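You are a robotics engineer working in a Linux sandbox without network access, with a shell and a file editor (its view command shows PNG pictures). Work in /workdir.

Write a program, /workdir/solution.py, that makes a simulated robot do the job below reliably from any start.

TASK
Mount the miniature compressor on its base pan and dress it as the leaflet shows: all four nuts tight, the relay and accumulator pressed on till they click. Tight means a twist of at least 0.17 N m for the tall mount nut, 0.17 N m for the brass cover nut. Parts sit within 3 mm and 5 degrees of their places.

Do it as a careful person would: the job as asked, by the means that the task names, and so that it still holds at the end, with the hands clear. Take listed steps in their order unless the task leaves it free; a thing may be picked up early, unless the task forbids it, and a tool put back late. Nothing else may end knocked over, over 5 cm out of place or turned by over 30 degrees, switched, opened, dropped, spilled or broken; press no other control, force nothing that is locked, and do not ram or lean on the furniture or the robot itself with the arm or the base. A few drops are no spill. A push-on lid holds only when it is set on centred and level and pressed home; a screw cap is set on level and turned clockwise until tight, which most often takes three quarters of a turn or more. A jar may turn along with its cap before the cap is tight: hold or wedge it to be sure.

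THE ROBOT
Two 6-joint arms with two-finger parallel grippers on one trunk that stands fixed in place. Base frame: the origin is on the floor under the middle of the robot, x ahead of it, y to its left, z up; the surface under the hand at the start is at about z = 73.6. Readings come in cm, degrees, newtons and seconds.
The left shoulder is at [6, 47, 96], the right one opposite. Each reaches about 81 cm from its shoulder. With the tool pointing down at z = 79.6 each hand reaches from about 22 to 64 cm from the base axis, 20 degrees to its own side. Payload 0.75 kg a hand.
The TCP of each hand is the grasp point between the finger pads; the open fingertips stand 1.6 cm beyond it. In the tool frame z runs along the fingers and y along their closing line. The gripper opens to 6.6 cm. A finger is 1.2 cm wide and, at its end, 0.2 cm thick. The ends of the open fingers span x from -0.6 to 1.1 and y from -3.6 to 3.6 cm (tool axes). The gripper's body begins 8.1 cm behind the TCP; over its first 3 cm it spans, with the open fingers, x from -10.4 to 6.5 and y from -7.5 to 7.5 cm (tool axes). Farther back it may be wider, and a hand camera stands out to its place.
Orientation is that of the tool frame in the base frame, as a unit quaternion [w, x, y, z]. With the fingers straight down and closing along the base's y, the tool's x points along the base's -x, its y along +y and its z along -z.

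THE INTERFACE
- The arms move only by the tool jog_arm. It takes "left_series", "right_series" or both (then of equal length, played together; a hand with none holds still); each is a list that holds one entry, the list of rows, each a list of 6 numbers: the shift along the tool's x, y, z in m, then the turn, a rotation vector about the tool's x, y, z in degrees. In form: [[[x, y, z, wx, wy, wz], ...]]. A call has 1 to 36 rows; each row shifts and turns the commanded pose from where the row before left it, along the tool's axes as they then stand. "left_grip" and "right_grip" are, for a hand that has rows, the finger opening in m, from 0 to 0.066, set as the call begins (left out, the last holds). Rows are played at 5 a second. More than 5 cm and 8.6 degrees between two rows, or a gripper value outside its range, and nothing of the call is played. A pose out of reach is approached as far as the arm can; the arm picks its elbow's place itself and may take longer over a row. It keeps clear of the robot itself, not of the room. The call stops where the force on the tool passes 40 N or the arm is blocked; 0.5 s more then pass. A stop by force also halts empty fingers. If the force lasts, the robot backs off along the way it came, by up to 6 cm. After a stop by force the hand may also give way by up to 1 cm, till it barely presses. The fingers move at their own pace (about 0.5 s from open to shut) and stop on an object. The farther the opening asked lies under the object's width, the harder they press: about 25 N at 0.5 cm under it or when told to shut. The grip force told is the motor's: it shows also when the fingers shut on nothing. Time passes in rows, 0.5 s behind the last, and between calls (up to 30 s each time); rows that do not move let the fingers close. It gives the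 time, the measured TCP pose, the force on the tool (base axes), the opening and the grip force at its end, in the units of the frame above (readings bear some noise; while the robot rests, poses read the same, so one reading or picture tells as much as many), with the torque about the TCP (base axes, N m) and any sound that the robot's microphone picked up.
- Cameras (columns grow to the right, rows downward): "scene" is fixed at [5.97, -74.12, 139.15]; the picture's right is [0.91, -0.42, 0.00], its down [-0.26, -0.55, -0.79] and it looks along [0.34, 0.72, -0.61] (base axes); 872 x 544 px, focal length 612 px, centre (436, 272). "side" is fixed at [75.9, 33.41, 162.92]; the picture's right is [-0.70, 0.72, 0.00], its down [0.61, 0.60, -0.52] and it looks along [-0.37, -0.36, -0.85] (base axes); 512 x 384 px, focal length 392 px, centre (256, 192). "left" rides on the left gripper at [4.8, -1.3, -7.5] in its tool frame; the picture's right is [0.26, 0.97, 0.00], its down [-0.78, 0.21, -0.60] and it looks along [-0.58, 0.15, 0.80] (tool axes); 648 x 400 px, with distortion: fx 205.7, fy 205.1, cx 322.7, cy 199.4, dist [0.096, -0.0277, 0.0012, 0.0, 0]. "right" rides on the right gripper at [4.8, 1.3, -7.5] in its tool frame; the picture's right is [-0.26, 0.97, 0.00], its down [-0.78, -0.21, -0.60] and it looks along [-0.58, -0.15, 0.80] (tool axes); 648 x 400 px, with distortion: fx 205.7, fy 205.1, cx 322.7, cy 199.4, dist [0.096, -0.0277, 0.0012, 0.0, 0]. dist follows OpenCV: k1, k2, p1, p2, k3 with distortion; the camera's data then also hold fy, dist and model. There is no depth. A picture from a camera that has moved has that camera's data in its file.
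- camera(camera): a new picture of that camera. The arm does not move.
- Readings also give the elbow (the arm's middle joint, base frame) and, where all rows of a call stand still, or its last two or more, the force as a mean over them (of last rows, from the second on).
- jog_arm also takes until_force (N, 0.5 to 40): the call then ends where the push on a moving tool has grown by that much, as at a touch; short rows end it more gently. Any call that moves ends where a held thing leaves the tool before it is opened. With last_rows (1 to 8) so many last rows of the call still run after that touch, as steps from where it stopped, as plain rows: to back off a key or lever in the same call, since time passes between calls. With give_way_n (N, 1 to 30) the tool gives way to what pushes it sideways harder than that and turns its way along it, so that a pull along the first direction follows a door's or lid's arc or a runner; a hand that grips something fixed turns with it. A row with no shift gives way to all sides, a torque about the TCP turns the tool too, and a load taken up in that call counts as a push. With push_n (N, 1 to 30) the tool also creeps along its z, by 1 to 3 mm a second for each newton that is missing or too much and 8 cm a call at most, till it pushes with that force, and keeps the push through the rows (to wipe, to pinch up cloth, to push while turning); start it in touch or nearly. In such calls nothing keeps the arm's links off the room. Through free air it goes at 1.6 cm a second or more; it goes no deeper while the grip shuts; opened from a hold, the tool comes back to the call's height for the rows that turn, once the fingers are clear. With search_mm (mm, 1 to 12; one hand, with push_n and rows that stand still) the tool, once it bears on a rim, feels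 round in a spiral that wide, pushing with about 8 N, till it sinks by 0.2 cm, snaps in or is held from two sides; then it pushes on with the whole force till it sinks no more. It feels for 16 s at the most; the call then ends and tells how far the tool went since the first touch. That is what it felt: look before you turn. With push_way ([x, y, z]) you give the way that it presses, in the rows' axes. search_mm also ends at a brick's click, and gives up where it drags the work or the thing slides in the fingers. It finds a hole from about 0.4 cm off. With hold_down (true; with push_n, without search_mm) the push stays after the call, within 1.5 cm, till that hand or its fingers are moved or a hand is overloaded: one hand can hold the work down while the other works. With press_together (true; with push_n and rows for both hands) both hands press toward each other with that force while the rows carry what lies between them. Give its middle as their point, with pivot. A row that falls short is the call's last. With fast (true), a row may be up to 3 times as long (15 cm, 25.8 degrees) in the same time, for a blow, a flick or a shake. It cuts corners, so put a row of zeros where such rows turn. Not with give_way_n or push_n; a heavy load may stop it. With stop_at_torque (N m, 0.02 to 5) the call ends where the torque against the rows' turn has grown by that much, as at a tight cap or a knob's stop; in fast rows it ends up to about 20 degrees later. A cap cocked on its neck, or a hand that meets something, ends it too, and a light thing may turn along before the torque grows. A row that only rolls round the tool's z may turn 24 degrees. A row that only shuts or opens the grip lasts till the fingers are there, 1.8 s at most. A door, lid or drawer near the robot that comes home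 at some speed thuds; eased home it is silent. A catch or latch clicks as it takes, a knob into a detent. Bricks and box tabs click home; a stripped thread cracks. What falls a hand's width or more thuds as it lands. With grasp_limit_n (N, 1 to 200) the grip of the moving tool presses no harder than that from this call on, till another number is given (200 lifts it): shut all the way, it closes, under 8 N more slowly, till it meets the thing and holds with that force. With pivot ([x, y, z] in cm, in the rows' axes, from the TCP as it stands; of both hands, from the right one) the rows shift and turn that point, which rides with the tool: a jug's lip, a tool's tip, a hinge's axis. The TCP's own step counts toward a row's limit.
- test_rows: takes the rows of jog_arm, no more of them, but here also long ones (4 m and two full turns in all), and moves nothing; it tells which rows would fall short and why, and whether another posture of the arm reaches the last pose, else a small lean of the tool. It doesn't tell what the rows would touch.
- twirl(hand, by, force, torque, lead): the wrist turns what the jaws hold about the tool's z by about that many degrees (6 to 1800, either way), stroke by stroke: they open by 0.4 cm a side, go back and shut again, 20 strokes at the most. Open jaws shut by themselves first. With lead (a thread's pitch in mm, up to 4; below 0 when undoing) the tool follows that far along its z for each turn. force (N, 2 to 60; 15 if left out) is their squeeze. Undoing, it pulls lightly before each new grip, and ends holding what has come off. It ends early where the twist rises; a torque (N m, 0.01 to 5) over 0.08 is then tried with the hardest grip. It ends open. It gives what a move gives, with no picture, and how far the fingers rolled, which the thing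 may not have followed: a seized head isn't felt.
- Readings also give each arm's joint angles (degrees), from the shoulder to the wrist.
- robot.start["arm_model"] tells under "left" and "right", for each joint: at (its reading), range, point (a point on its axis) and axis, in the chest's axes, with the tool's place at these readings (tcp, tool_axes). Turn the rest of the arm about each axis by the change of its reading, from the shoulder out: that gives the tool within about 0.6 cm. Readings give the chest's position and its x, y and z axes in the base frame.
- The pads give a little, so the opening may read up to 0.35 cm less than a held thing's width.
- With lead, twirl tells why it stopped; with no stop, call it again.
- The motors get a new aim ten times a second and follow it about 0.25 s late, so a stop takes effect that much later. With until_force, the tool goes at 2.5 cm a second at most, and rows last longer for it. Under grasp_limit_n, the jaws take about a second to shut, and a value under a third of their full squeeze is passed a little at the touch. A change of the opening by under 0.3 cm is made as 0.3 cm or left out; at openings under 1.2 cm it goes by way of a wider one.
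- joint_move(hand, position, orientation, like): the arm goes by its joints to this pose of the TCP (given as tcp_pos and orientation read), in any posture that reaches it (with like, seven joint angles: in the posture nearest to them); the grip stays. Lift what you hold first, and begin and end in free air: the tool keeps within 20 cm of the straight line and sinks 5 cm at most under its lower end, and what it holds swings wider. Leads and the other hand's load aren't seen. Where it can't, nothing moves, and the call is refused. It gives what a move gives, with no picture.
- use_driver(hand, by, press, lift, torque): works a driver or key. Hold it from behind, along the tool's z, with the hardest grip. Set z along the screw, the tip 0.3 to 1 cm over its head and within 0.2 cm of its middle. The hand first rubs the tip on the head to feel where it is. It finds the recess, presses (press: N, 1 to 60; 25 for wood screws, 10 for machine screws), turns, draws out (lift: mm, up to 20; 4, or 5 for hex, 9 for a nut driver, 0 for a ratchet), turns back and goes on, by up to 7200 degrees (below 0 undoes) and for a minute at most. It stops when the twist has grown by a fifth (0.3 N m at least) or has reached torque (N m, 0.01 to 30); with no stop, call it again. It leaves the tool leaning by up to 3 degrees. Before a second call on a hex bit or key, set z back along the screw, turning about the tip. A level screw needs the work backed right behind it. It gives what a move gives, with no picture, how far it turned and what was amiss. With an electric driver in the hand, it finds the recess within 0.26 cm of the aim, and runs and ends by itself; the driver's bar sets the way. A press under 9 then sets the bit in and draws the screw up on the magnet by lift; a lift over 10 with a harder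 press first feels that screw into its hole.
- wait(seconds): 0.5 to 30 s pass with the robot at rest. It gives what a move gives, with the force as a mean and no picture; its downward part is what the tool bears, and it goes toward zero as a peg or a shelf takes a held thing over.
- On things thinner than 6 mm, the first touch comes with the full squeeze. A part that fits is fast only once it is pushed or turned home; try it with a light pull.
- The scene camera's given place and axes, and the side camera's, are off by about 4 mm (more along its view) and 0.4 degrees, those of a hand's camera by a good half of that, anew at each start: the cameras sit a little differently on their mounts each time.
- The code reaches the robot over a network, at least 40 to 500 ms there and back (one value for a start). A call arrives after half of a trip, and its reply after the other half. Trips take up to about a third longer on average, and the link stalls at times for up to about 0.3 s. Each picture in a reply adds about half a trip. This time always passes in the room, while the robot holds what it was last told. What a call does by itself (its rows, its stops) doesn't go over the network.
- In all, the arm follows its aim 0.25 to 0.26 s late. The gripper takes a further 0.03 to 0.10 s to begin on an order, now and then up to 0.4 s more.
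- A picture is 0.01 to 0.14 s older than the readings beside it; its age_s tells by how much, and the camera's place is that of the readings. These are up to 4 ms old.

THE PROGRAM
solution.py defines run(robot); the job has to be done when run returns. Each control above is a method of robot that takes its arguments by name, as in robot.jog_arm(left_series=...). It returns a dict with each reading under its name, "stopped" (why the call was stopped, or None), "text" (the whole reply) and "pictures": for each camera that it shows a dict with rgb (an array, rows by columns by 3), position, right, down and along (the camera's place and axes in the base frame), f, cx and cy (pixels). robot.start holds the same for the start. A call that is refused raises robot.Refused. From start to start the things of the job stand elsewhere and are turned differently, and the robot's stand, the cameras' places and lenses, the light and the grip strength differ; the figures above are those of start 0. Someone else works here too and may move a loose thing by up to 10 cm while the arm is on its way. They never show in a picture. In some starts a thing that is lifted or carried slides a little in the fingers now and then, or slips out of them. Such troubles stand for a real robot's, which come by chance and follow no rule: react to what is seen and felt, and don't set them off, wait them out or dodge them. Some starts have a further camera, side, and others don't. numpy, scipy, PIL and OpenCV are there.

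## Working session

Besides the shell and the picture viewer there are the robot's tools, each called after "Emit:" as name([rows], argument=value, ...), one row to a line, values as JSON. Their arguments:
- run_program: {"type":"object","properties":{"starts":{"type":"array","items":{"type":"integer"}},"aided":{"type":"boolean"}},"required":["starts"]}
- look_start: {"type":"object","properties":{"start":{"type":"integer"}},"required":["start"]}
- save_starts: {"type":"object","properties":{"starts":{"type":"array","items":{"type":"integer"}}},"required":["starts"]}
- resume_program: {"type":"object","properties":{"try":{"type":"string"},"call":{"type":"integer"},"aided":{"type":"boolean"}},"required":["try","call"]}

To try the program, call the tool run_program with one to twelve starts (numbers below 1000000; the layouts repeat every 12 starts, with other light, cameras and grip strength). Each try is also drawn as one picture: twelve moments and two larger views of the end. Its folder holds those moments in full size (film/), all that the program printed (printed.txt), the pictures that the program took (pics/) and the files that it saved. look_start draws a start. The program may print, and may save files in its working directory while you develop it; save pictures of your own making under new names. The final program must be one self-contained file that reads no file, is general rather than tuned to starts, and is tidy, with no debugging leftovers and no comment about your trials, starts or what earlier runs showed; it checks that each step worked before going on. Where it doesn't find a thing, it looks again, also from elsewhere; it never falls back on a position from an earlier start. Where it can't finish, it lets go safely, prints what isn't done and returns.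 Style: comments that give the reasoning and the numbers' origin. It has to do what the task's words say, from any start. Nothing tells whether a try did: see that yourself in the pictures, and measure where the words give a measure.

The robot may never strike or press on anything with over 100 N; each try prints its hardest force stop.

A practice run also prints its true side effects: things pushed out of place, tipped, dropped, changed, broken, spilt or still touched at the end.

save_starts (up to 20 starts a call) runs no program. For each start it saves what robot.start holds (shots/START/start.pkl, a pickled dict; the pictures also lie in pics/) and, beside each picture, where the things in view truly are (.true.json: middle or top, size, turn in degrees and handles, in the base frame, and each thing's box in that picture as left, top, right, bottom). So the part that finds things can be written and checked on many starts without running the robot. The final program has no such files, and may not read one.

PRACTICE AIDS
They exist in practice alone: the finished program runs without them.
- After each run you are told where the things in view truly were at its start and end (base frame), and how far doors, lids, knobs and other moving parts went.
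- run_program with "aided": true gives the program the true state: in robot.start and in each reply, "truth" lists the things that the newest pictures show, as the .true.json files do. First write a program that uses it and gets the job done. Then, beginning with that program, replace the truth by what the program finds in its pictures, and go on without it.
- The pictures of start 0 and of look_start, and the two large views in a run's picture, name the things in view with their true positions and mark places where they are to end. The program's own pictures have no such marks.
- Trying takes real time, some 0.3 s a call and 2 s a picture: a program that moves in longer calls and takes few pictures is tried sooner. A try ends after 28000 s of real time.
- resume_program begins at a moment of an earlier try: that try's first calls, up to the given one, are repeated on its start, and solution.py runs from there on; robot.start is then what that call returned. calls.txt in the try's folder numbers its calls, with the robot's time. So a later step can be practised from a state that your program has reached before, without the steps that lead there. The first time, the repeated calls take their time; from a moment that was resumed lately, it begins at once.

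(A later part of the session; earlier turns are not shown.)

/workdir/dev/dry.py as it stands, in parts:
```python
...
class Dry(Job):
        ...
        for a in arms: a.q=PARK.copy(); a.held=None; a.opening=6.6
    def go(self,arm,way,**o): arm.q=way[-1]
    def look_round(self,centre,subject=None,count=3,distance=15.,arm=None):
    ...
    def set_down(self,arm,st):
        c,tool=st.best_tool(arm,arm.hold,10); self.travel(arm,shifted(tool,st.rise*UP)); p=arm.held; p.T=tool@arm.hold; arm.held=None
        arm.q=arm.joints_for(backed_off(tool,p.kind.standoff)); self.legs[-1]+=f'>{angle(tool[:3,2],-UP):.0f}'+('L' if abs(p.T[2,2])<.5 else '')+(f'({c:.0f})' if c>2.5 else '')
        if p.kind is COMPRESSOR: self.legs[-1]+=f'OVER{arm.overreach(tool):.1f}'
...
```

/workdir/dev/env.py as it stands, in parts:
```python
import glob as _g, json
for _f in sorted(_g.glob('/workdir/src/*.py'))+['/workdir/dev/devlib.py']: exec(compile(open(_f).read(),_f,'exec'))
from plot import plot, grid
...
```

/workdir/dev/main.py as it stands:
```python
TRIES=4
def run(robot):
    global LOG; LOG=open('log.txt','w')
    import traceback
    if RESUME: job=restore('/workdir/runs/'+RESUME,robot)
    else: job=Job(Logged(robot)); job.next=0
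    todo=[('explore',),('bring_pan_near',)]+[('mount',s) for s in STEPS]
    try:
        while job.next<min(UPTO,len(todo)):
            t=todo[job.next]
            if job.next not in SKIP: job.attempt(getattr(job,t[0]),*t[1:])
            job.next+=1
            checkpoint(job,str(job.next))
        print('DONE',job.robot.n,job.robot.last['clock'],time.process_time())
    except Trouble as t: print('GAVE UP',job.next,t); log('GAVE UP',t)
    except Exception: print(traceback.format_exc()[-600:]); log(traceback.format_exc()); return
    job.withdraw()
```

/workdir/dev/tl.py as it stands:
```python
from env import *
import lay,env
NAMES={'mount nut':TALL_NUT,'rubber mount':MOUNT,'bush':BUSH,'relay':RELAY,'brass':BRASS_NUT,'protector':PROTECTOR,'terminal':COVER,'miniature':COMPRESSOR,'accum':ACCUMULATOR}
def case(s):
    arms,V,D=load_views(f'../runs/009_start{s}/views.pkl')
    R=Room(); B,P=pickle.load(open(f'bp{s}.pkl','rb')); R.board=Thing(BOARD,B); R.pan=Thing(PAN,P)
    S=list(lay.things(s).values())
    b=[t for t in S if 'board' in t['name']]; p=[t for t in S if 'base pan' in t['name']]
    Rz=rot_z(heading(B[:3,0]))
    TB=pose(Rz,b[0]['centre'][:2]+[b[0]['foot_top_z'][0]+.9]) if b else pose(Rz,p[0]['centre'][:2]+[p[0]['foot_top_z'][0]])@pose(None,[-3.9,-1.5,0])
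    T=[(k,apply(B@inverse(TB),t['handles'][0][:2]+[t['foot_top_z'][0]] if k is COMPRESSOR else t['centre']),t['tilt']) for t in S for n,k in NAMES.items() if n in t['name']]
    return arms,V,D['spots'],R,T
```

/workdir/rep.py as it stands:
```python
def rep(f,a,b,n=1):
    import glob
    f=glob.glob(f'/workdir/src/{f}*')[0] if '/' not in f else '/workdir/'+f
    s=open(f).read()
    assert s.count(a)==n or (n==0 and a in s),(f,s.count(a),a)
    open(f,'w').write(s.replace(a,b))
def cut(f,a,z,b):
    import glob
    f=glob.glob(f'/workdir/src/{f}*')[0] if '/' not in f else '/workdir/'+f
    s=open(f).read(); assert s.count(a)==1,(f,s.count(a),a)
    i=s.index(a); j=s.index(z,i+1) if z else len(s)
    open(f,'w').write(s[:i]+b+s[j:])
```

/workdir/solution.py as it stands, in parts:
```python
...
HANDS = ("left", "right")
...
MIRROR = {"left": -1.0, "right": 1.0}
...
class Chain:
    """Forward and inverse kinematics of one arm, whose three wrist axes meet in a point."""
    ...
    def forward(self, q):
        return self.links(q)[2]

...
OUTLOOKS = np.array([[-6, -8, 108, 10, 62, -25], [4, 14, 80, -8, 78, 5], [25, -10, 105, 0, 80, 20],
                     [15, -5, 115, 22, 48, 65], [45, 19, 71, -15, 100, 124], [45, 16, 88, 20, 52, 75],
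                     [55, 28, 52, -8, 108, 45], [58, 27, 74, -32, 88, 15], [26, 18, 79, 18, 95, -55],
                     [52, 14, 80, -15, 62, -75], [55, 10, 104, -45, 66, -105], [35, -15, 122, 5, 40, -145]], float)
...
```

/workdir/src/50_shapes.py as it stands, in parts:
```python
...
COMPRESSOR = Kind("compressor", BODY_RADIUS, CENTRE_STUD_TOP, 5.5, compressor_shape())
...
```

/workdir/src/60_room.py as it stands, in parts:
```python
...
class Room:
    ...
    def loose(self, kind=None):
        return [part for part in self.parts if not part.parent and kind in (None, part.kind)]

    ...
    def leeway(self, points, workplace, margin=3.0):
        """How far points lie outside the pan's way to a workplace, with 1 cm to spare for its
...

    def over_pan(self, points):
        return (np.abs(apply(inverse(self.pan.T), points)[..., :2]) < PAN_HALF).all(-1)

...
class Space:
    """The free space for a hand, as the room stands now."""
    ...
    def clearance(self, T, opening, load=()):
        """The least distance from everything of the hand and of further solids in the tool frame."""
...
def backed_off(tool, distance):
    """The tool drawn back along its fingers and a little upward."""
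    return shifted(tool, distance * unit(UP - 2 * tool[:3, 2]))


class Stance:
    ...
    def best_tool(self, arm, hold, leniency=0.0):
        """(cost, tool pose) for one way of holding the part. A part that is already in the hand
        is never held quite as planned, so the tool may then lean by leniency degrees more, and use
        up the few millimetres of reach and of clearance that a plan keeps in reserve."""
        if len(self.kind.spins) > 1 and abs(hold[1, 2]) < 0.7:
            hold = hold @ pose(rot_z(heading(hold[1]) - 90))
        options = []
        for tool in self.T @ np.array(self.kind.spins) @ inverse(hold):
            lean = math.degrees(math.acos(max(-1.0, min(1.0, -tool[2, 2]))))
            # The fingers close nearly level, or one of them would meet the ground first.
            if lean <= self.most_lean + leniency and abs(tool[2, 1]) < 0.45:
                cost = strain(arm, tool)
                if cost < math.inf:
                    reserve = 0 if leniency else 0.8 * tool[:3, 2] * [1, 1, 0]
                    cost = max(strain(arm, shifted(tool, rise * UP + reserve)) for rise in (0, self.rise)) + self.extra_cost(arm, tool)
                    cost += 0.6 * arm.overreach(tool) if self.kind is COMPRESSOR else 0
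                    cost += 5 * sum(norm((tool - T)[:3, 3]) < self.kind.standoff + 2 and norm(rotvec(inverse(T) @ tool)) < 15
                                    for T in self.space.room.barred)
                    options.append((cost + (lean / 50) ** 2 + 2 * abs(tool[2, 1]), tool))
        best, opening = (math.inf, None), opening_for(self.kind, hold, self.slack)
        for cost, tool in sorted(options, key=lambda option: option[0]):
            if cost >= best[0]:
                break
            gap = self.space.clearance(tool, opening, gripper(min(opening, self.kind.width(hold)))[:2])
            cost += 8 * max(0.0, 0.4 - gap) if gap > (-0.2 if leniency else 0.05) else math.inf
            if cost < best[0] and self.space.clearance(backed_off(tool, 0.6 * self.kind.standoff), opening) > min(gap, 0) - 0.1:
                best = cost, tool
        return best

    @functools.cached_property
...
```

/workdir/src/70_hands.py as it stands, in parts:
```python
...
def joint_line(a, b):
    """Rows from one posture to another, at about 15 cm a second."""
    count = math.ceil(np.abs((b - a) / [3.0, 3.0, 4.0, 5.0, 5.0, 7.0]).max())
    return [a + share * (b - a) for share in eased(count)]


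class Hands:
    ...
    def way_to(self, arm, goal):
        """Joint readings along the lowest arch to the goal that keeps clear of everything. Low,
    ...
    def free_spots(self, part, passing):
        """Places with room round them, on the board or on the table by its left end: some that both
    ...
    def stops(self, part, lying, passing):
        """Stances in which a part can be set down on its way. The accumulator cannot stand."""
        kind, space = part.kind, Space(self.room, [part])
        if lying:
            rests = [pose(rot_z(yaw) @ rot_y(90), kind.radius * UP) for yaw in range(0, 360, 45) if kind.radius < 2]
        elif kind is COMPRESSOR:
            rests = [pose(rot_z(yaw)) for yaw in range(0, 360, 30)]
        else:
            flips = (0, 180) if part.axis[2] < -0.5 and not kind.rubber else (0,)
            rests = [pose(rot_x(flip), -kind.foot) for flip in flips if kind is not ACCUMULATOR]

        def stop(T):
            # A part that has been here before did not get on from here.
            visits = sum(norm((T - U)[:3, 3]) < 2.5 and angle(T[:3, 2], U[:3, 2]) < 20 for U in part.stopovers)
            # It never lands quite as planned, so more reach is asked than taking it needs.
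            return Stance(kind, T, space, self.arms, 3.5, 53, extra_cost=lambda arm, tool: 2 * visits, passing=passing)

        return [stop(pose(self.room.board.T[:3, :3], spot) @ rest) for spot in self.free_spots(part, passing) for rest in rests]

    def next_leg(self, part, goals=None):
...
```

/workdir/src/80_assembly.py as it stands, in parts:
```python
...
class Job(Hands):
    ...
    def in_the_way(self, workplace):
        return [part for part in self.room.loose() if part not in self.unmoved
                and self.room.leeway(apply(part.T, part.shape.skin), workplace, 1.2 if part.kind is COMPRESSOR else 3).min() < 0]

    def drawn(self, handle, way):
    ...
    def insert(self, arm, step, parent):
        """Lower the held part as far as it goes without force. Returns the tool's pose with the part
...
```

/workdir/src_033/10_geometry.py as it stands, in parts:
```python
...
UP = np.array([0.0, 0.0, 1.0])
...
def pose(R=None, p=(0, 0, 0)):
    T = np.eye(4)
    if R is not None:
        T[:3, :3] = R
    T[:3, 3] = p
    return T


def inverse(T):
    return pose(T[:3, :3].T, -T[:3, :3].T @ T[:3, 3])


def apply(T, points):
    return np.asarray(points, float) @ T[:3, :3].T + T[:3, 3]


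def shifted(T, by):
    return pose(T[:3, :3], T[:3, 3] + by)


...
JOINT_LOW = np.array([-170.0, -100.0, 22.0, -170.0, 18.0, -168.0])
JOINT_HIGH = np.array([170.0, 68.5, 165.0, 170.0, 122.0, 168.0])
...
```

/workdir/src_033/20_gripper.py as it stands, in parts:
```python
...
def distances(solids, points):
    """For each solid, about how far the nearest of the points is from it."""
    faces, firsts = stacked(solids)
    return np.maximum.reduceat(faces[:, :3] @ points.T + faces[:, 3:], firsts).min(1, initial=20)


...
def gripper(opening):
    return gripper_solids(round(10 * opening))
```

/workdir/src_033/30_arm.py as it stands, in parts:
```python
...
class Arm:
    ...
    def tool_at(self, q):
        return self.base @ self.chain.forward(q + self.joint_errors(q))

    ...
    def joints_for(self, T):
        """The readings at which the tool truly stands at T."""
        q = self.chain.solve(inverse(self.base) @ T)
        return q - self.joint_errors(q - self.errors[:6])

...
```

View /workdir/v/a.png

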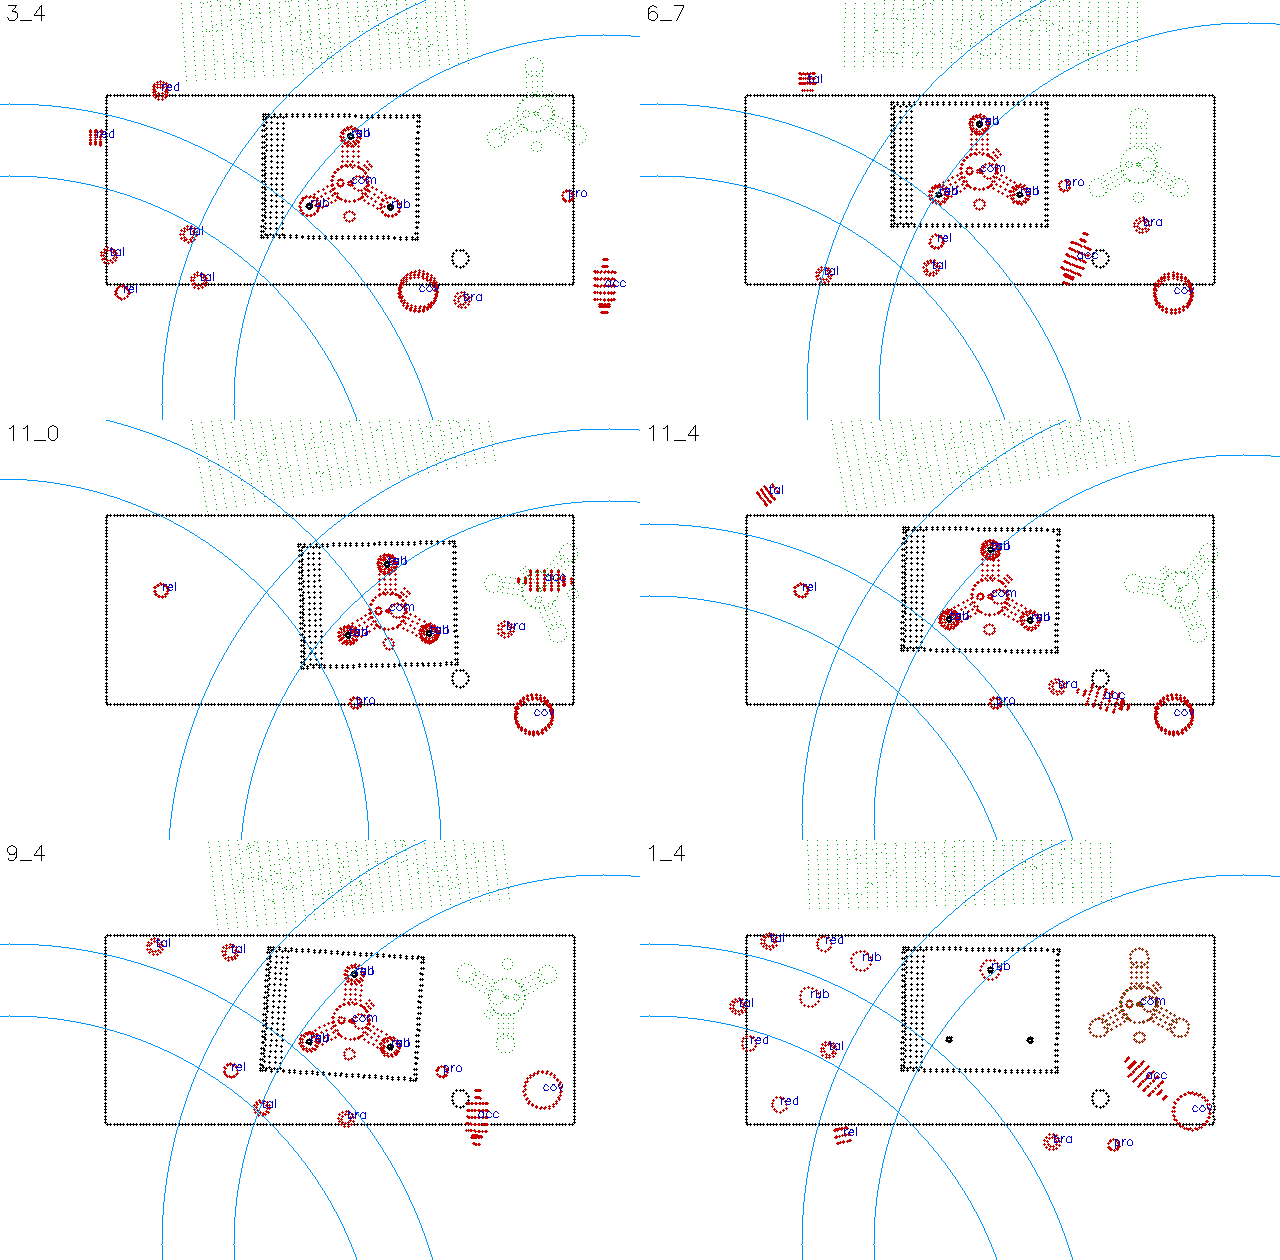

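```bash
cd /workdir/dev && cat > /tmp/dbg.py <<'EOF'
import sys; sys.path.insert(0,'/workdir/dev'); sys.argv=['x','11:0']
src=open('/workdir/dev/dry.py').read().replace("    def go(self","""    def way_to(self,arm,goal):
        try: return super().way_to(arm,goal)
        except Trouble:
            sp=Space(self.room,[arm.held]); print(arm.q,goal,arm.tool_at(goal),sp.clearance(arm.tool,arm.opening))
            for h in (2,4,7,10,14,25):
                q=arm.joints_for(shifted(arm.tool_at(goal),h*UP)); qq=np.clip(q,JOINT_LOW-3,JOINT_HIGH+3); print(h,q,np.array([sp.clearance(arm.tool_at(x),4.6) for x in joint_line(qq,goal)]))
            for h in (0,1,2,3,4): 
                T=shifted(arm.tool_at(goal),h*UP); print(h,distances(gripper(4.6),apply(inverse(T),self.room.clutter)),distances(gripper(4.6),apply(inverse(T),sp.points)))
            raise
    def go(self""",1)
exec(src)
EOF
python3 /tmp/dbg.py | cut -c1-200
```

```text
[ 47.    39.97  51.21  -3.69  90.51 -86.06] [ 33.5   48.22  74.78 -37.66  83.33 -46.59] [[  0.03  -1.     0.02  49.96]
 [ -0.77  -0.04  -0.64 -32.15]
 [  0.64   0.    -0.77  80.26]
 [  0.     0.     0.     1.  ]] 4.207513800835651
2 [ 33.5   46.02  74.72 -37.5   85.2  -47.86] [-0.85 -0.46 -0.31]
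4 [ 33.51  43.97  74.38 -37.38  87.19 -49.19] [-0.09 -0.85 -0.47 -0.31]
7 [ 33.51  41.18  73.33 -37.27  90.37 -51.32] [ 1.67  0.2  -0.98 -0.49 -0.31]
10 [ 33.52  38.76  71.64 -37.3   93.8  -53.61] [ 3.31  1.84  0.31 -0.97 -0.51 -0.31]
14 [ 33.52  36.17  68.29 -37.57  98.72 -56.92] [ 8.44  3.87  2.19  0.53 -0.91 -0.53 -0.31]
25 [ 33.54  34.05  50.8  -40.73 114.72 -68.71] [19.7  19.7  18.39  5.14  3.06  0.96 -0.72 -0.58 -0.31]
0 [12.03 20.    9.74 15.41 12.44 16.29] [ 1.49  1.62  5.08  8.5  -0.01  6.23]
1 [12.32 20.    9.95 15.42 12.56 16.54] [ 2.13  2.12  5.72  9.24 -0.55  6.95]
2 [12.7  20.    9.95 15.67 12.7  16.78] [ 2.84  2.81  6.37  9.88 -0.42  7.55]
3 [13.07 20.   10.21 15.67 12.71 17.03] [ 3.69  3.69  7.01 10.52  0.22  8.14]
4 [13.38 20.   10.46 15.93 12.96 17.28] [ 4.57  4.57  7.65 11.23  0.86  8.73]
L11_0 cpu 42 legs 24 looks 116 bra:r0>0 [DRAW 2.0 r [-5. -8.  4.] lean0 1.0 asl27-> [ 0.8 -5.9] 1] mou:r30>30! mou:l8>20! mou:l13>10 mou:r20>20! com:r10>10OVER0.0! bus:l0>0 bus:r20>20 bus:r0>0! bus:l2
```

```bash
cd /workdir && cat > /tmp/e.py <<'EOF'
from rep import *
rep('60','''            cost += 8 * max(0.0, 0.4 - gap) if gap > (-0.2 if leniency else 0.05) else math.inf
            if cost < best[0] and self.space.clearance(backed_off(tool, 0.6 * self.kind.standoff), opening) > min(gap, 0) - 0.1:
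                best = cost, tool
''','''            cost += 8 * max(0.0, 0.4 - gap) if gap > (-0.2 if leniency else 0.05) else math.inf
            away = (backed_off(tool, 0.5 * self.kind.standoff), backed_off(tool, self.kind.standoff), shifted(tool, 2 * UP))
            if cost < best[0] and all(self.space.clearance(T, opening) > min(gap, 0.3) - 0.2 for T in away):
                best = cost, tool
''')
EOF
PYTHONPATH=. python3 /tmp/e.py; ./mk; cd dev; (python3 dry.py 0 2 4 6 8 10 11:0 > /tmp/a.txt 2>&1 & python3 dry.py 1 3 5 7 9 11 > /tmp/b.txt 2>&1; wait); cat /tmp/a.txt /tmp/b.txt
```

```text
L0 cpu 56 legs 29 looks 144 cov:r0>0 [DRAW 1.2 r [-9. -9.  2.] lean0 0.9 asl14-> [-1.1 -3. ] -6] mou:l0>0 mou:r20>20! mou:l10>10! mou:l0>0 mou:r20>20! com:r10>10OVER0.2! bus:r0>0! bus:l10>10! bus:l0>0 bus:r20>20! nut:l0>0 nut:r30>30 nut:r0>0! nut:l15>0L nut:r50>40 nut:r0>0! nut:l0>0 nut:r30>30 nut:r0>0! acc:r41>50! pro:r0>0L pro:r40(3)>50 pro:r0>0! rel:l20>20! cov:r0>0! bra:r40>50 bra:r0>0!
L2 cpu 56 legs 33 looks 144 cov:r0>0 bra:r0>0 [DRAW 1.2 r [-9. -3.  2.] lean0 0.9 asl9-> [-7.9 -4.3] -2] mou:r32>10! mou:l10>10 mou:r20>20! mou:l10>10 mou:r20>20! cov:r30>30 SLIDE[-4. -1.]0.0 com:r20(3)>20OVER0.0! bus:r30>30 bus:r0>0! bus:l30>30! bus:l0>0 bus:r20>20! nut:l10>10 nut:r20>20 nut:r0>0! nut:l20>20 nut:r20>20 nut:r0>0! nut:l20>20 nut:r20>20 nut:r0>0! acc:r42(3)>50! pro:r0>0! rel:l5>0 rel:r40(4)>50L rel:r40>50 rel:r0>0! cov:r30>30! bra:r0>0!
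L4 cpu 38 legs 25 looks 104 nut:r0>0 [DRAW 1.6 r [-9. -7.  2.] lean0 0.8 asl13-> [ 2.1 -0.1] -1] mou:l30>30 mou:r20>20! mou:r16>10! mou:l10>10 mou:r20>20! com:r10>10OVER0.0! bus:l40>40 bus:r0>0! bus:l10>10 bus:r10>10! bus:l10>10 bus:r10>10! nut:l10>10 nut:r0>0! nut:r0>0! nut:l30>30 nut:r0>0! acc:r24>50! pro:r0>0! rel:l10>10 rel:r10>10! cov:r9>20! bra:r0>0!
L6 cpu 68 legs 27 looks 132 rel:r0>0 pro:r0>0 [DRAW 3.0 r [ 6. -2.  4.] lean20 1.0 asl11-> [1.4 1.1] -11] mou:l20>20 mou:r20>20! mou:l9>30! mou:l2>20 mou:r20>20! com:r20>20OVER0.4! bus:l10>10 bus:r0>0! bus:l20>20! bus:l1>0L bus:l40>50 bus:r10>10! nut:l0>0 nut:r0>0! nut:l20>20 nut:l32>30L nut:l50>40 nut:r0>0! nut:r0>0! acc:r51(3)>40! pro:r0>0! rel:r0>0! cov:r7>20! bra:r0>0!
L8 cpu 55 legs 34 looks 160 acc:l10>10L [DRAW 1.7 r [-9. -5.  2.] lean0 0.7 asl14-> [-2.2 -3.7] 2] mou:l0>0 mou:r40(4)>40 mou:r10>10! mou:l10>10! mou:l16>40 mou:l0>0 mou:r40(4)>40 mou:r0>0! com:r10>10OVER0.1! bus:r20>20! bus:l10>10! bus:l20>20 bus:r30>30! nut:l0>0 nut:r30>30 nut:r0>0! nut:l20>20 nut:r30>30 nut:r0>0! nut:l0>0 nut:r30>30 nut:r0>0! acc:l0>0L acc:l40>50! pro:r0>0! rel:l51(3)>40 rel:r30>30 rel:r0>0! cov:r3>20! bra:r15>0L bra:r50>40 bra:r0>0!
L10 cpu 94 legs 29 looks 140 com:r0>0OVER0.0 acc:l41>40L pro:r0>0 [DRAW 2.0 r [-5. -8.  4.] lean0 1.0 asl3-> [ 1.3 -3.2] -2] mou:r10>10! mou:l4>20! mou:l14>10 mou:r30>30! com:r20>20OVER0.0! bus:l10>10 bus:r10>10! bus:l20>20! bus:l0>0 bus:r10>10! nut:l0>0 nut:r30>30 nut:r0>0! nut:l20>20 nut:r30>30 nut:r0>0! nut:l10>10 nut:r30>30 nut:r0>0! acc:l40>50! pro:r0>0! rel:l0>0 rel:r20>20! cov:r0>0! bra:r0>0!
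L11_0 cpu 54 legs 29 looks 136 bra:r0>0 [DRAW 2.0 r [-5. -8.  4.] lean0 1.0 asl27-> [ 0.8 -5.9] 1] mou:r30>30! mou:l8>20! mou:l13>10 mou:r20>20! com:r10>10OVER0.0! bus:l0>0 bus:r20>20 bus:r0>0! bus:l20>20! bus:l0>0 bus:r20>20! nut:l10>10 nut:r20>20 nut:r0>0! nut:l3>0L nut:r40>50 nut:r0>0! nut:l10>10L nut:r40>50 nut:r0>0! acc:r15>0L acc:r40>50! pro:r0>0! rel:l0>0 rel:r10>10! cov:r9>20! bra:r0>0!
L1 cpu 65 legs 38 looks 156 acc:l24>20L bra:r1>1 [DRAW 4.0 r [-9. -1.  2.] lean30 0.9 asl8-> [-8.1 -3.5] 3] mou:l9>9 mou:r40(3)>40 mou:r30>30! mou:l19>20! mou:l9>9 mou:r40(3)>40 mou:r20>20! SLIDE[-7. -6.]0.1 com:r29(5)>30OVER3.1! [DRAW 4.1 r [-9. -3.  2.] lean30 0.8 asl178-> [1.2 2.5] 0] nut:l1>1 bus:l1>1 rel:l2>1L [DRAW 3.4 l [-5.  5.  4.] lean30 0.9 asl13-> [-8.3 17.5] -24] bus:l1>1! bus:l9>10! bus:l19>20! nut:l1>1! nut:l9>9 nut:l1>1! nut:l1>1! acc:l0>1L acc:l41>50! pro:r9>10 pro:l20>20! rel:l1>30L rel:r40>49 rel:l30>30 rel:l1>1! cov:r9>10 cov:l39>40 cov:l1>1! bra:r10>10 bra:l30>30 bra:l1>1!
L3 cpu 49 legs 31 looks 140 cov:r6>11 [DRAW 0.9 r [-9. -1.  2.] lean1 0.9 asl18-> [-7. -2.] -0] mou:r20>20! mou:l20>20! mou:l17>40 mou:r20>20! SLIDE[-7. -3.]0.0 com:r30(5)>30OVER0.0! bus:l1>1 bus:r20>19 bus:r1>1! bus:l18>50 bus:l20>20! bus:l0>0L bus:r50>40 bus:r10>10! nut:r30>29 nut:r1>1! nut:l1>1 nut:r20>19 nut:r1>1! nut:l1>1 nut:r20>19 nut:r1>1! acc:r1>0L acc:r40>49! pro:r1>1! rel:l1>1 rel:r20>20! cov:r1>1! bra:r1>1!
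L5 cpu 73 legs 33 looks 148 cov:r40>40 bra:r0>0L pro:r1>1 [DRAW 3.0 r [-9. -1.  2.] lean20 0.9 asl14-> [-8.  -2.8] 1] mou:l20>20 mou:r20>20! mou:l10>20! mou:l9>30 mou:r10>10! SLIDE[-6. -2.]0.0 com:r30(5)>30OVER2.4! bus:l1>1 [DRAW 3.1 r [-9. -5.  2.] lean20 0.8 asl173-> [1.2 4.6] -1] nut:l1>1 nut:l1>1 rel:l1>1 [DRAW 2.7 l [-5.  5.  4.] lean10 1.0 asl4-> [-8.9 14.3] -11] bus:l1>1! bus:l11>10! bus:l14>20! nut:l1>1! nut:l1>1! nut:l1>1! acc:r42>50! pro:r1>1 pro:l30>30 pro:l1>1! rel:l1>1! cov:r30>30! bra:r0>0L bra:r40>50 bra:l30>30 bra:l1>1!
L7 cpu 41 legs 23 looks 100 mou:r20>20! mou:r13>20! mou:l3>20 mou:r0>0! com:r20>20OVER0.6! bus:l30>30 bus:r0>0! bus:l10>10 bus:r10>10! bus:l10>10 bus:r10>10! nut:l10>10 nut:r0>0! nut:l20>20 nut:r0>0! nut:l40>40 nut:r0>0! acc:r42(3)>50! pro:r20>20! rel:l10>10 rel:r10>10! cov:r9>20! bra:r0>0!
L9 cpu 45 legs 23 looks 120 bra:r0>0 pro:r0>0 [DRAW 1.1 r [-9. -5.  2.] lean0 0.9 asl18-> [-5.7 -4.7] -4] mou:l20>20! mou:l10>10! mou:l15>30! SLIDE[-0. -0.]0.0 com:r20>20OVER0.3! bus:l30>30! bus:l10>10! bus:l30>30! nut:l0>0 nut:r30>30 nut:r0>0! nut:l0>0! nut:l0>0 nut:r30>30 nut:r0>0! acc:r43>50! pro:r0>0! rel:l10>10! cov:r0>0! bra:r0>0!
L11 cpu 120 legs 42 looks 172 cov:r18>30 cov:l10>10 bra:r40>40 pro:l30>30 [DRAW 5.6 r [-5. -8.  4.] lean40 0.7 asl4-> [-4.4 -4.3] -22] acc:r15>15L acc:l42(3)>40L [DRAW 2.9 r [-9.  1.  2.] lean10 0.7 asl8-> [-7.4 -4.8] -14] mou:l50>40L mou:l40>42L(4) mou:r15>0L mou:r40>50 mou:r30>30! mou:l9>20! mou:l23>40(4) mou:r10>10! SLIDE[-12.  -3.]0.0 com:r50(10)>50(7)OVER8.4! [DRAW 2.7 r [-9. -7.  2.] lean20 0.9 asl168-> [1.8 0.2] -2] cov:l0>0 nut:l48>40 nut:l20>20 bra:l0>0 bus:l0>0 bus:l0>0 rel:l0>0 pro:l0>0 [DRAW 4.1 l [-5.  5.  4.] lean40 1.0 asl23-> [-6.4 20.4] -35] bus:l0>0! bus:l20>20! bus:l0>0! nut:l0>0! nut:l20>20L nut:l50>40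 nut:l0>0! nut:l0>0! acc:l0>0L acc:l50>40! pro:l0>0! rel:l0>0! cov:l0>0! bra:l0>0!
```

```bash
cd /workdir/dev && sed -i "s|c,tool=st.best_tool(arm,arm.hold,10); self.travel|arm.held.stopovers.append(st.T); c,tool=st.best_tool(arm,arm.hold,10); self.travel|" dry.py && python3 dry.py 10:5; cd ..; python3 - <<'EOF'
from solution import *
for h in HANDS:
    c=Chain(h,[6,-47*MIRROR[h],96])
    for q in OUTLOOKS[:3]: print(c.forward(q)[:3,3],c.forward(q)[:3,2])
EOF
./mk; rm -rf src_034; cp -r src src_034
```

```text
L10_5 cpu 208 legs 22 looks 84 cov:r1>1 SLIDE[-6. -9.]0.4 com:r31(6)>30(4)OVER5.1 acc:r28>34L(3) acc:r43(3)>43L(3) acc:r34(3)>34L(5) acc:r43(3)>43L(5) acc:r43(3)>43L(7) acc:r43(3)>43L(7) acc:r34(3)>34L(9) acc:r43(3)>43L(9) acc:r43(3)>43L(11) acc:r43(3)>43L(11) acc:r34(3)>34L(13) acc:r43(3)>43L(13) acc:r43(3)>43L(15) acc:r43(3)>43L(15) acc:r34(3)>34L(17) acc:r43(3)>43L(17) acc:r43(3)>43L(19) acc:r43(3)>43L(19) []TROUBLE the pan's way could not be cleared <module>/bring_pan_near/clear_way
[ 43.6   47.87 102.6 ] [ 0.33 -0.12 -0.94]
[ 51.83  46.52 101.99] [ 0.15  0.13 -0.98]
[ 35.26  33.36 104.07] [ 0.08 -0.04 -1.  ]
[ 43.6  -47.87 102.6 ] [ 0.33  0.12 -0.94]
[ 51.83 -46.52 101.99] [ 0.15 -0.13 -0.98]
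[ 35.26 -33.36 104.07] [ 0.08  0.04 -1.  ]
```

View /workdir/v/dry10_5.png

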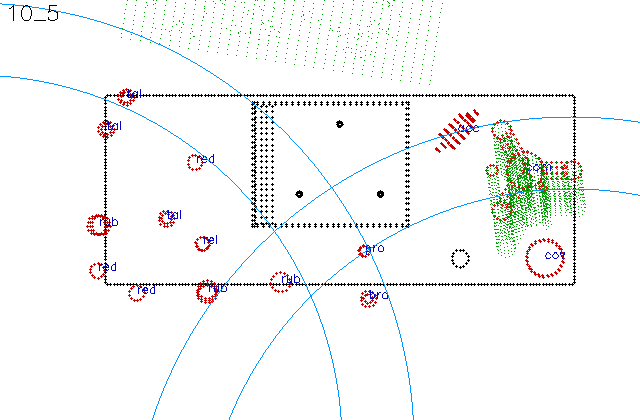

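```bash
cd /workdir && cat > /tmp/e.py <<'EOF'
from rep import *
rep('60','''    def over_pan(self, points):''','''    def obstructs(self, kind, T, workplace):
        """Whether a part at T would be in the pan's way."""
        return self.leeway(apply(T, kind.shape.skin), workplace, 1.2 if kind is COMPRESSOR else 3).min() < 0

    def over_pan(self, points):''')
rep('80','''        return [part for part in self.room.loose() if part not in self.unmoved
                and self.room.leeway(apply(part.T, part.shape.skin), workplace, 1.2 if part.kind is COMPRESSOR else 3).min() < 0]
''','''        return [part for part in self.room.loose() if part not in self.unmoved and self.room.obstructs(part.kind, part.T, workplace)]
''')
rep('70','''        return [stop(pose(self.room.board.T[:3, :3], spot) @ rest) for spot in self.free_spots(part, passing) for rest in rests]
''','''        poses = [pose(self.room.board.T[:3, :3], spot) @ rest for spot in self.free_spots(part, passing) for rest in rests]
        return [stop(T) for T in poses if passing or not self.room.obstructs(kind, T, self.room.workplace)]
''')
EOF
PYTHONPATH=. python3 /tmp/e.py; ./mk; cd dev; (python3 dry.py 10:5 > /tmp/a.txt 2>&1 & python3 dry.py 11 10 > /tmp/b.txt 2>&1; wait); cat /tmp/a.txt /tmp/b.txt; cd ..; rm -rf src_034; cp -r src src_034; df -h /workdir | tail -1
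```

```text
L10_5 cpu 138 legs 35 looks 156 cov:r1>1 SLIDE[-6. -9.]0.4 com:r31(6)>30(4)OVER5.1 acc:r18>25L(3) mou:l1>1 bra:r1>1 pro:r10>10 [DRAW 2.5 r [-9. -3.  2.] lean20 0.9 asl7-> [-6.9 -4.2] -1] mou:r52(3)>30! mou:l20>20! mou:l4>20 mou:r30>30! SLIDE[-5. -2.]0.0 com:r30(4)>30(3)OVER4.7! [DRAW 3.0 r [-9. -5.  2.] lean20 0.8 asl177-> [3.  3.1] -1] nut:l1>1 bus:l1>1 bus:l1>1 rel:l1>1 [DRAW 3.3 l [-5.  5.  4.] lean20 0.9 asl5-> [-9.  14.2] -11] bus:l1>1! bus:l10>10! bus:l1>1! nut:l1>1! nut:l1>1! nut:l1>1! acc:r40>50! pro:r1>1 pro:l30>30 pro:l1>1! rel:l1>1! cov:r30>30! bra:r1>1 bra:l30>30 bra:l1>1!
L11 cpu 116 legs 42 looks 172 cov:r18>30 cov:l10>10 bra:r40>40 pro:l30>30 [DRAW 5.6 r [-5. -8.  4.] lean40 0.7 asl4-> [-4.4 -4.3] -22] acc:r15>15L acc:l42(3)>40L [DRAW 2.9 r [-9.  1.  2.] lean10 0.7 asl8-> [-7.4 -4.8] -14] mou:l50>40L mou:l40>42L(4) mou:r15>0L mou:r40>50 mou:r30>30! mou:l9>20! mou:l23>40(4) mou:r10>10! SLIDE[-12.  -3.]0.0 com:r50(10)>50(7)OVER8.4! [DRAW 2.7 r [-9. -7.  2.] lean20 0.9 asl168-> [1.8 0.2] -2] cov:l0>0 nut:l48>40 nut:l20>20 bra:l0>0 bus:l0>0 bus:l0>0 rel:l0>0 pro:l0>0 [DRAW 4.1 l [-5.  5.  4.] lean40 1.0 asl23-> [-6.4 20.4] -35] bus:l0>0! bus:l20>20! bus:l0>0! nut:l0>0! nut:l20>20L nut:l50>40 nut:l0>0! nut:l0>0! acc:l0>0L acc:l50>40! pro:l0>0! rel:l0>0! cov:l0>0! bra:l0>0!
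L10 cpu 87 legs 29 looks 140 com:r0>0OVER0.0 acc:l41>40L pro:r0>0 [DRAW 2.0 r [-5. -8.  4.] lean0 1.0 asl3-> [ 1.3 -3.2] -2] mou:r10>10! mou:l4>20! mou:l14>10 mou:r30>30! com:r20>20OVER0.0! bus:l10>10 bus:r10>10! bus:l20>20! bus:l0>0 bus:r10>10! nut:l0>0 nut:r30>30 nut:r0>0! nut:l20>20 nut:r30>30 nut:r0>0! nut:l10>10 nut:r30>30 nut:r0>0! acc:l40>50! pro:r0>0! rel:l0>0 rel:r20>20! cov:r0>0! bra:r0>0!
/dev/vda        252G  8.0G   74G  10% /
```

```bash
cd /workdir && sed -i '1d' dev/main.py && ./mk && grep -n "^TRIES" solution.py
```

```text
1947:TRIES = 6            # how often a step is begun before the job is given up
```

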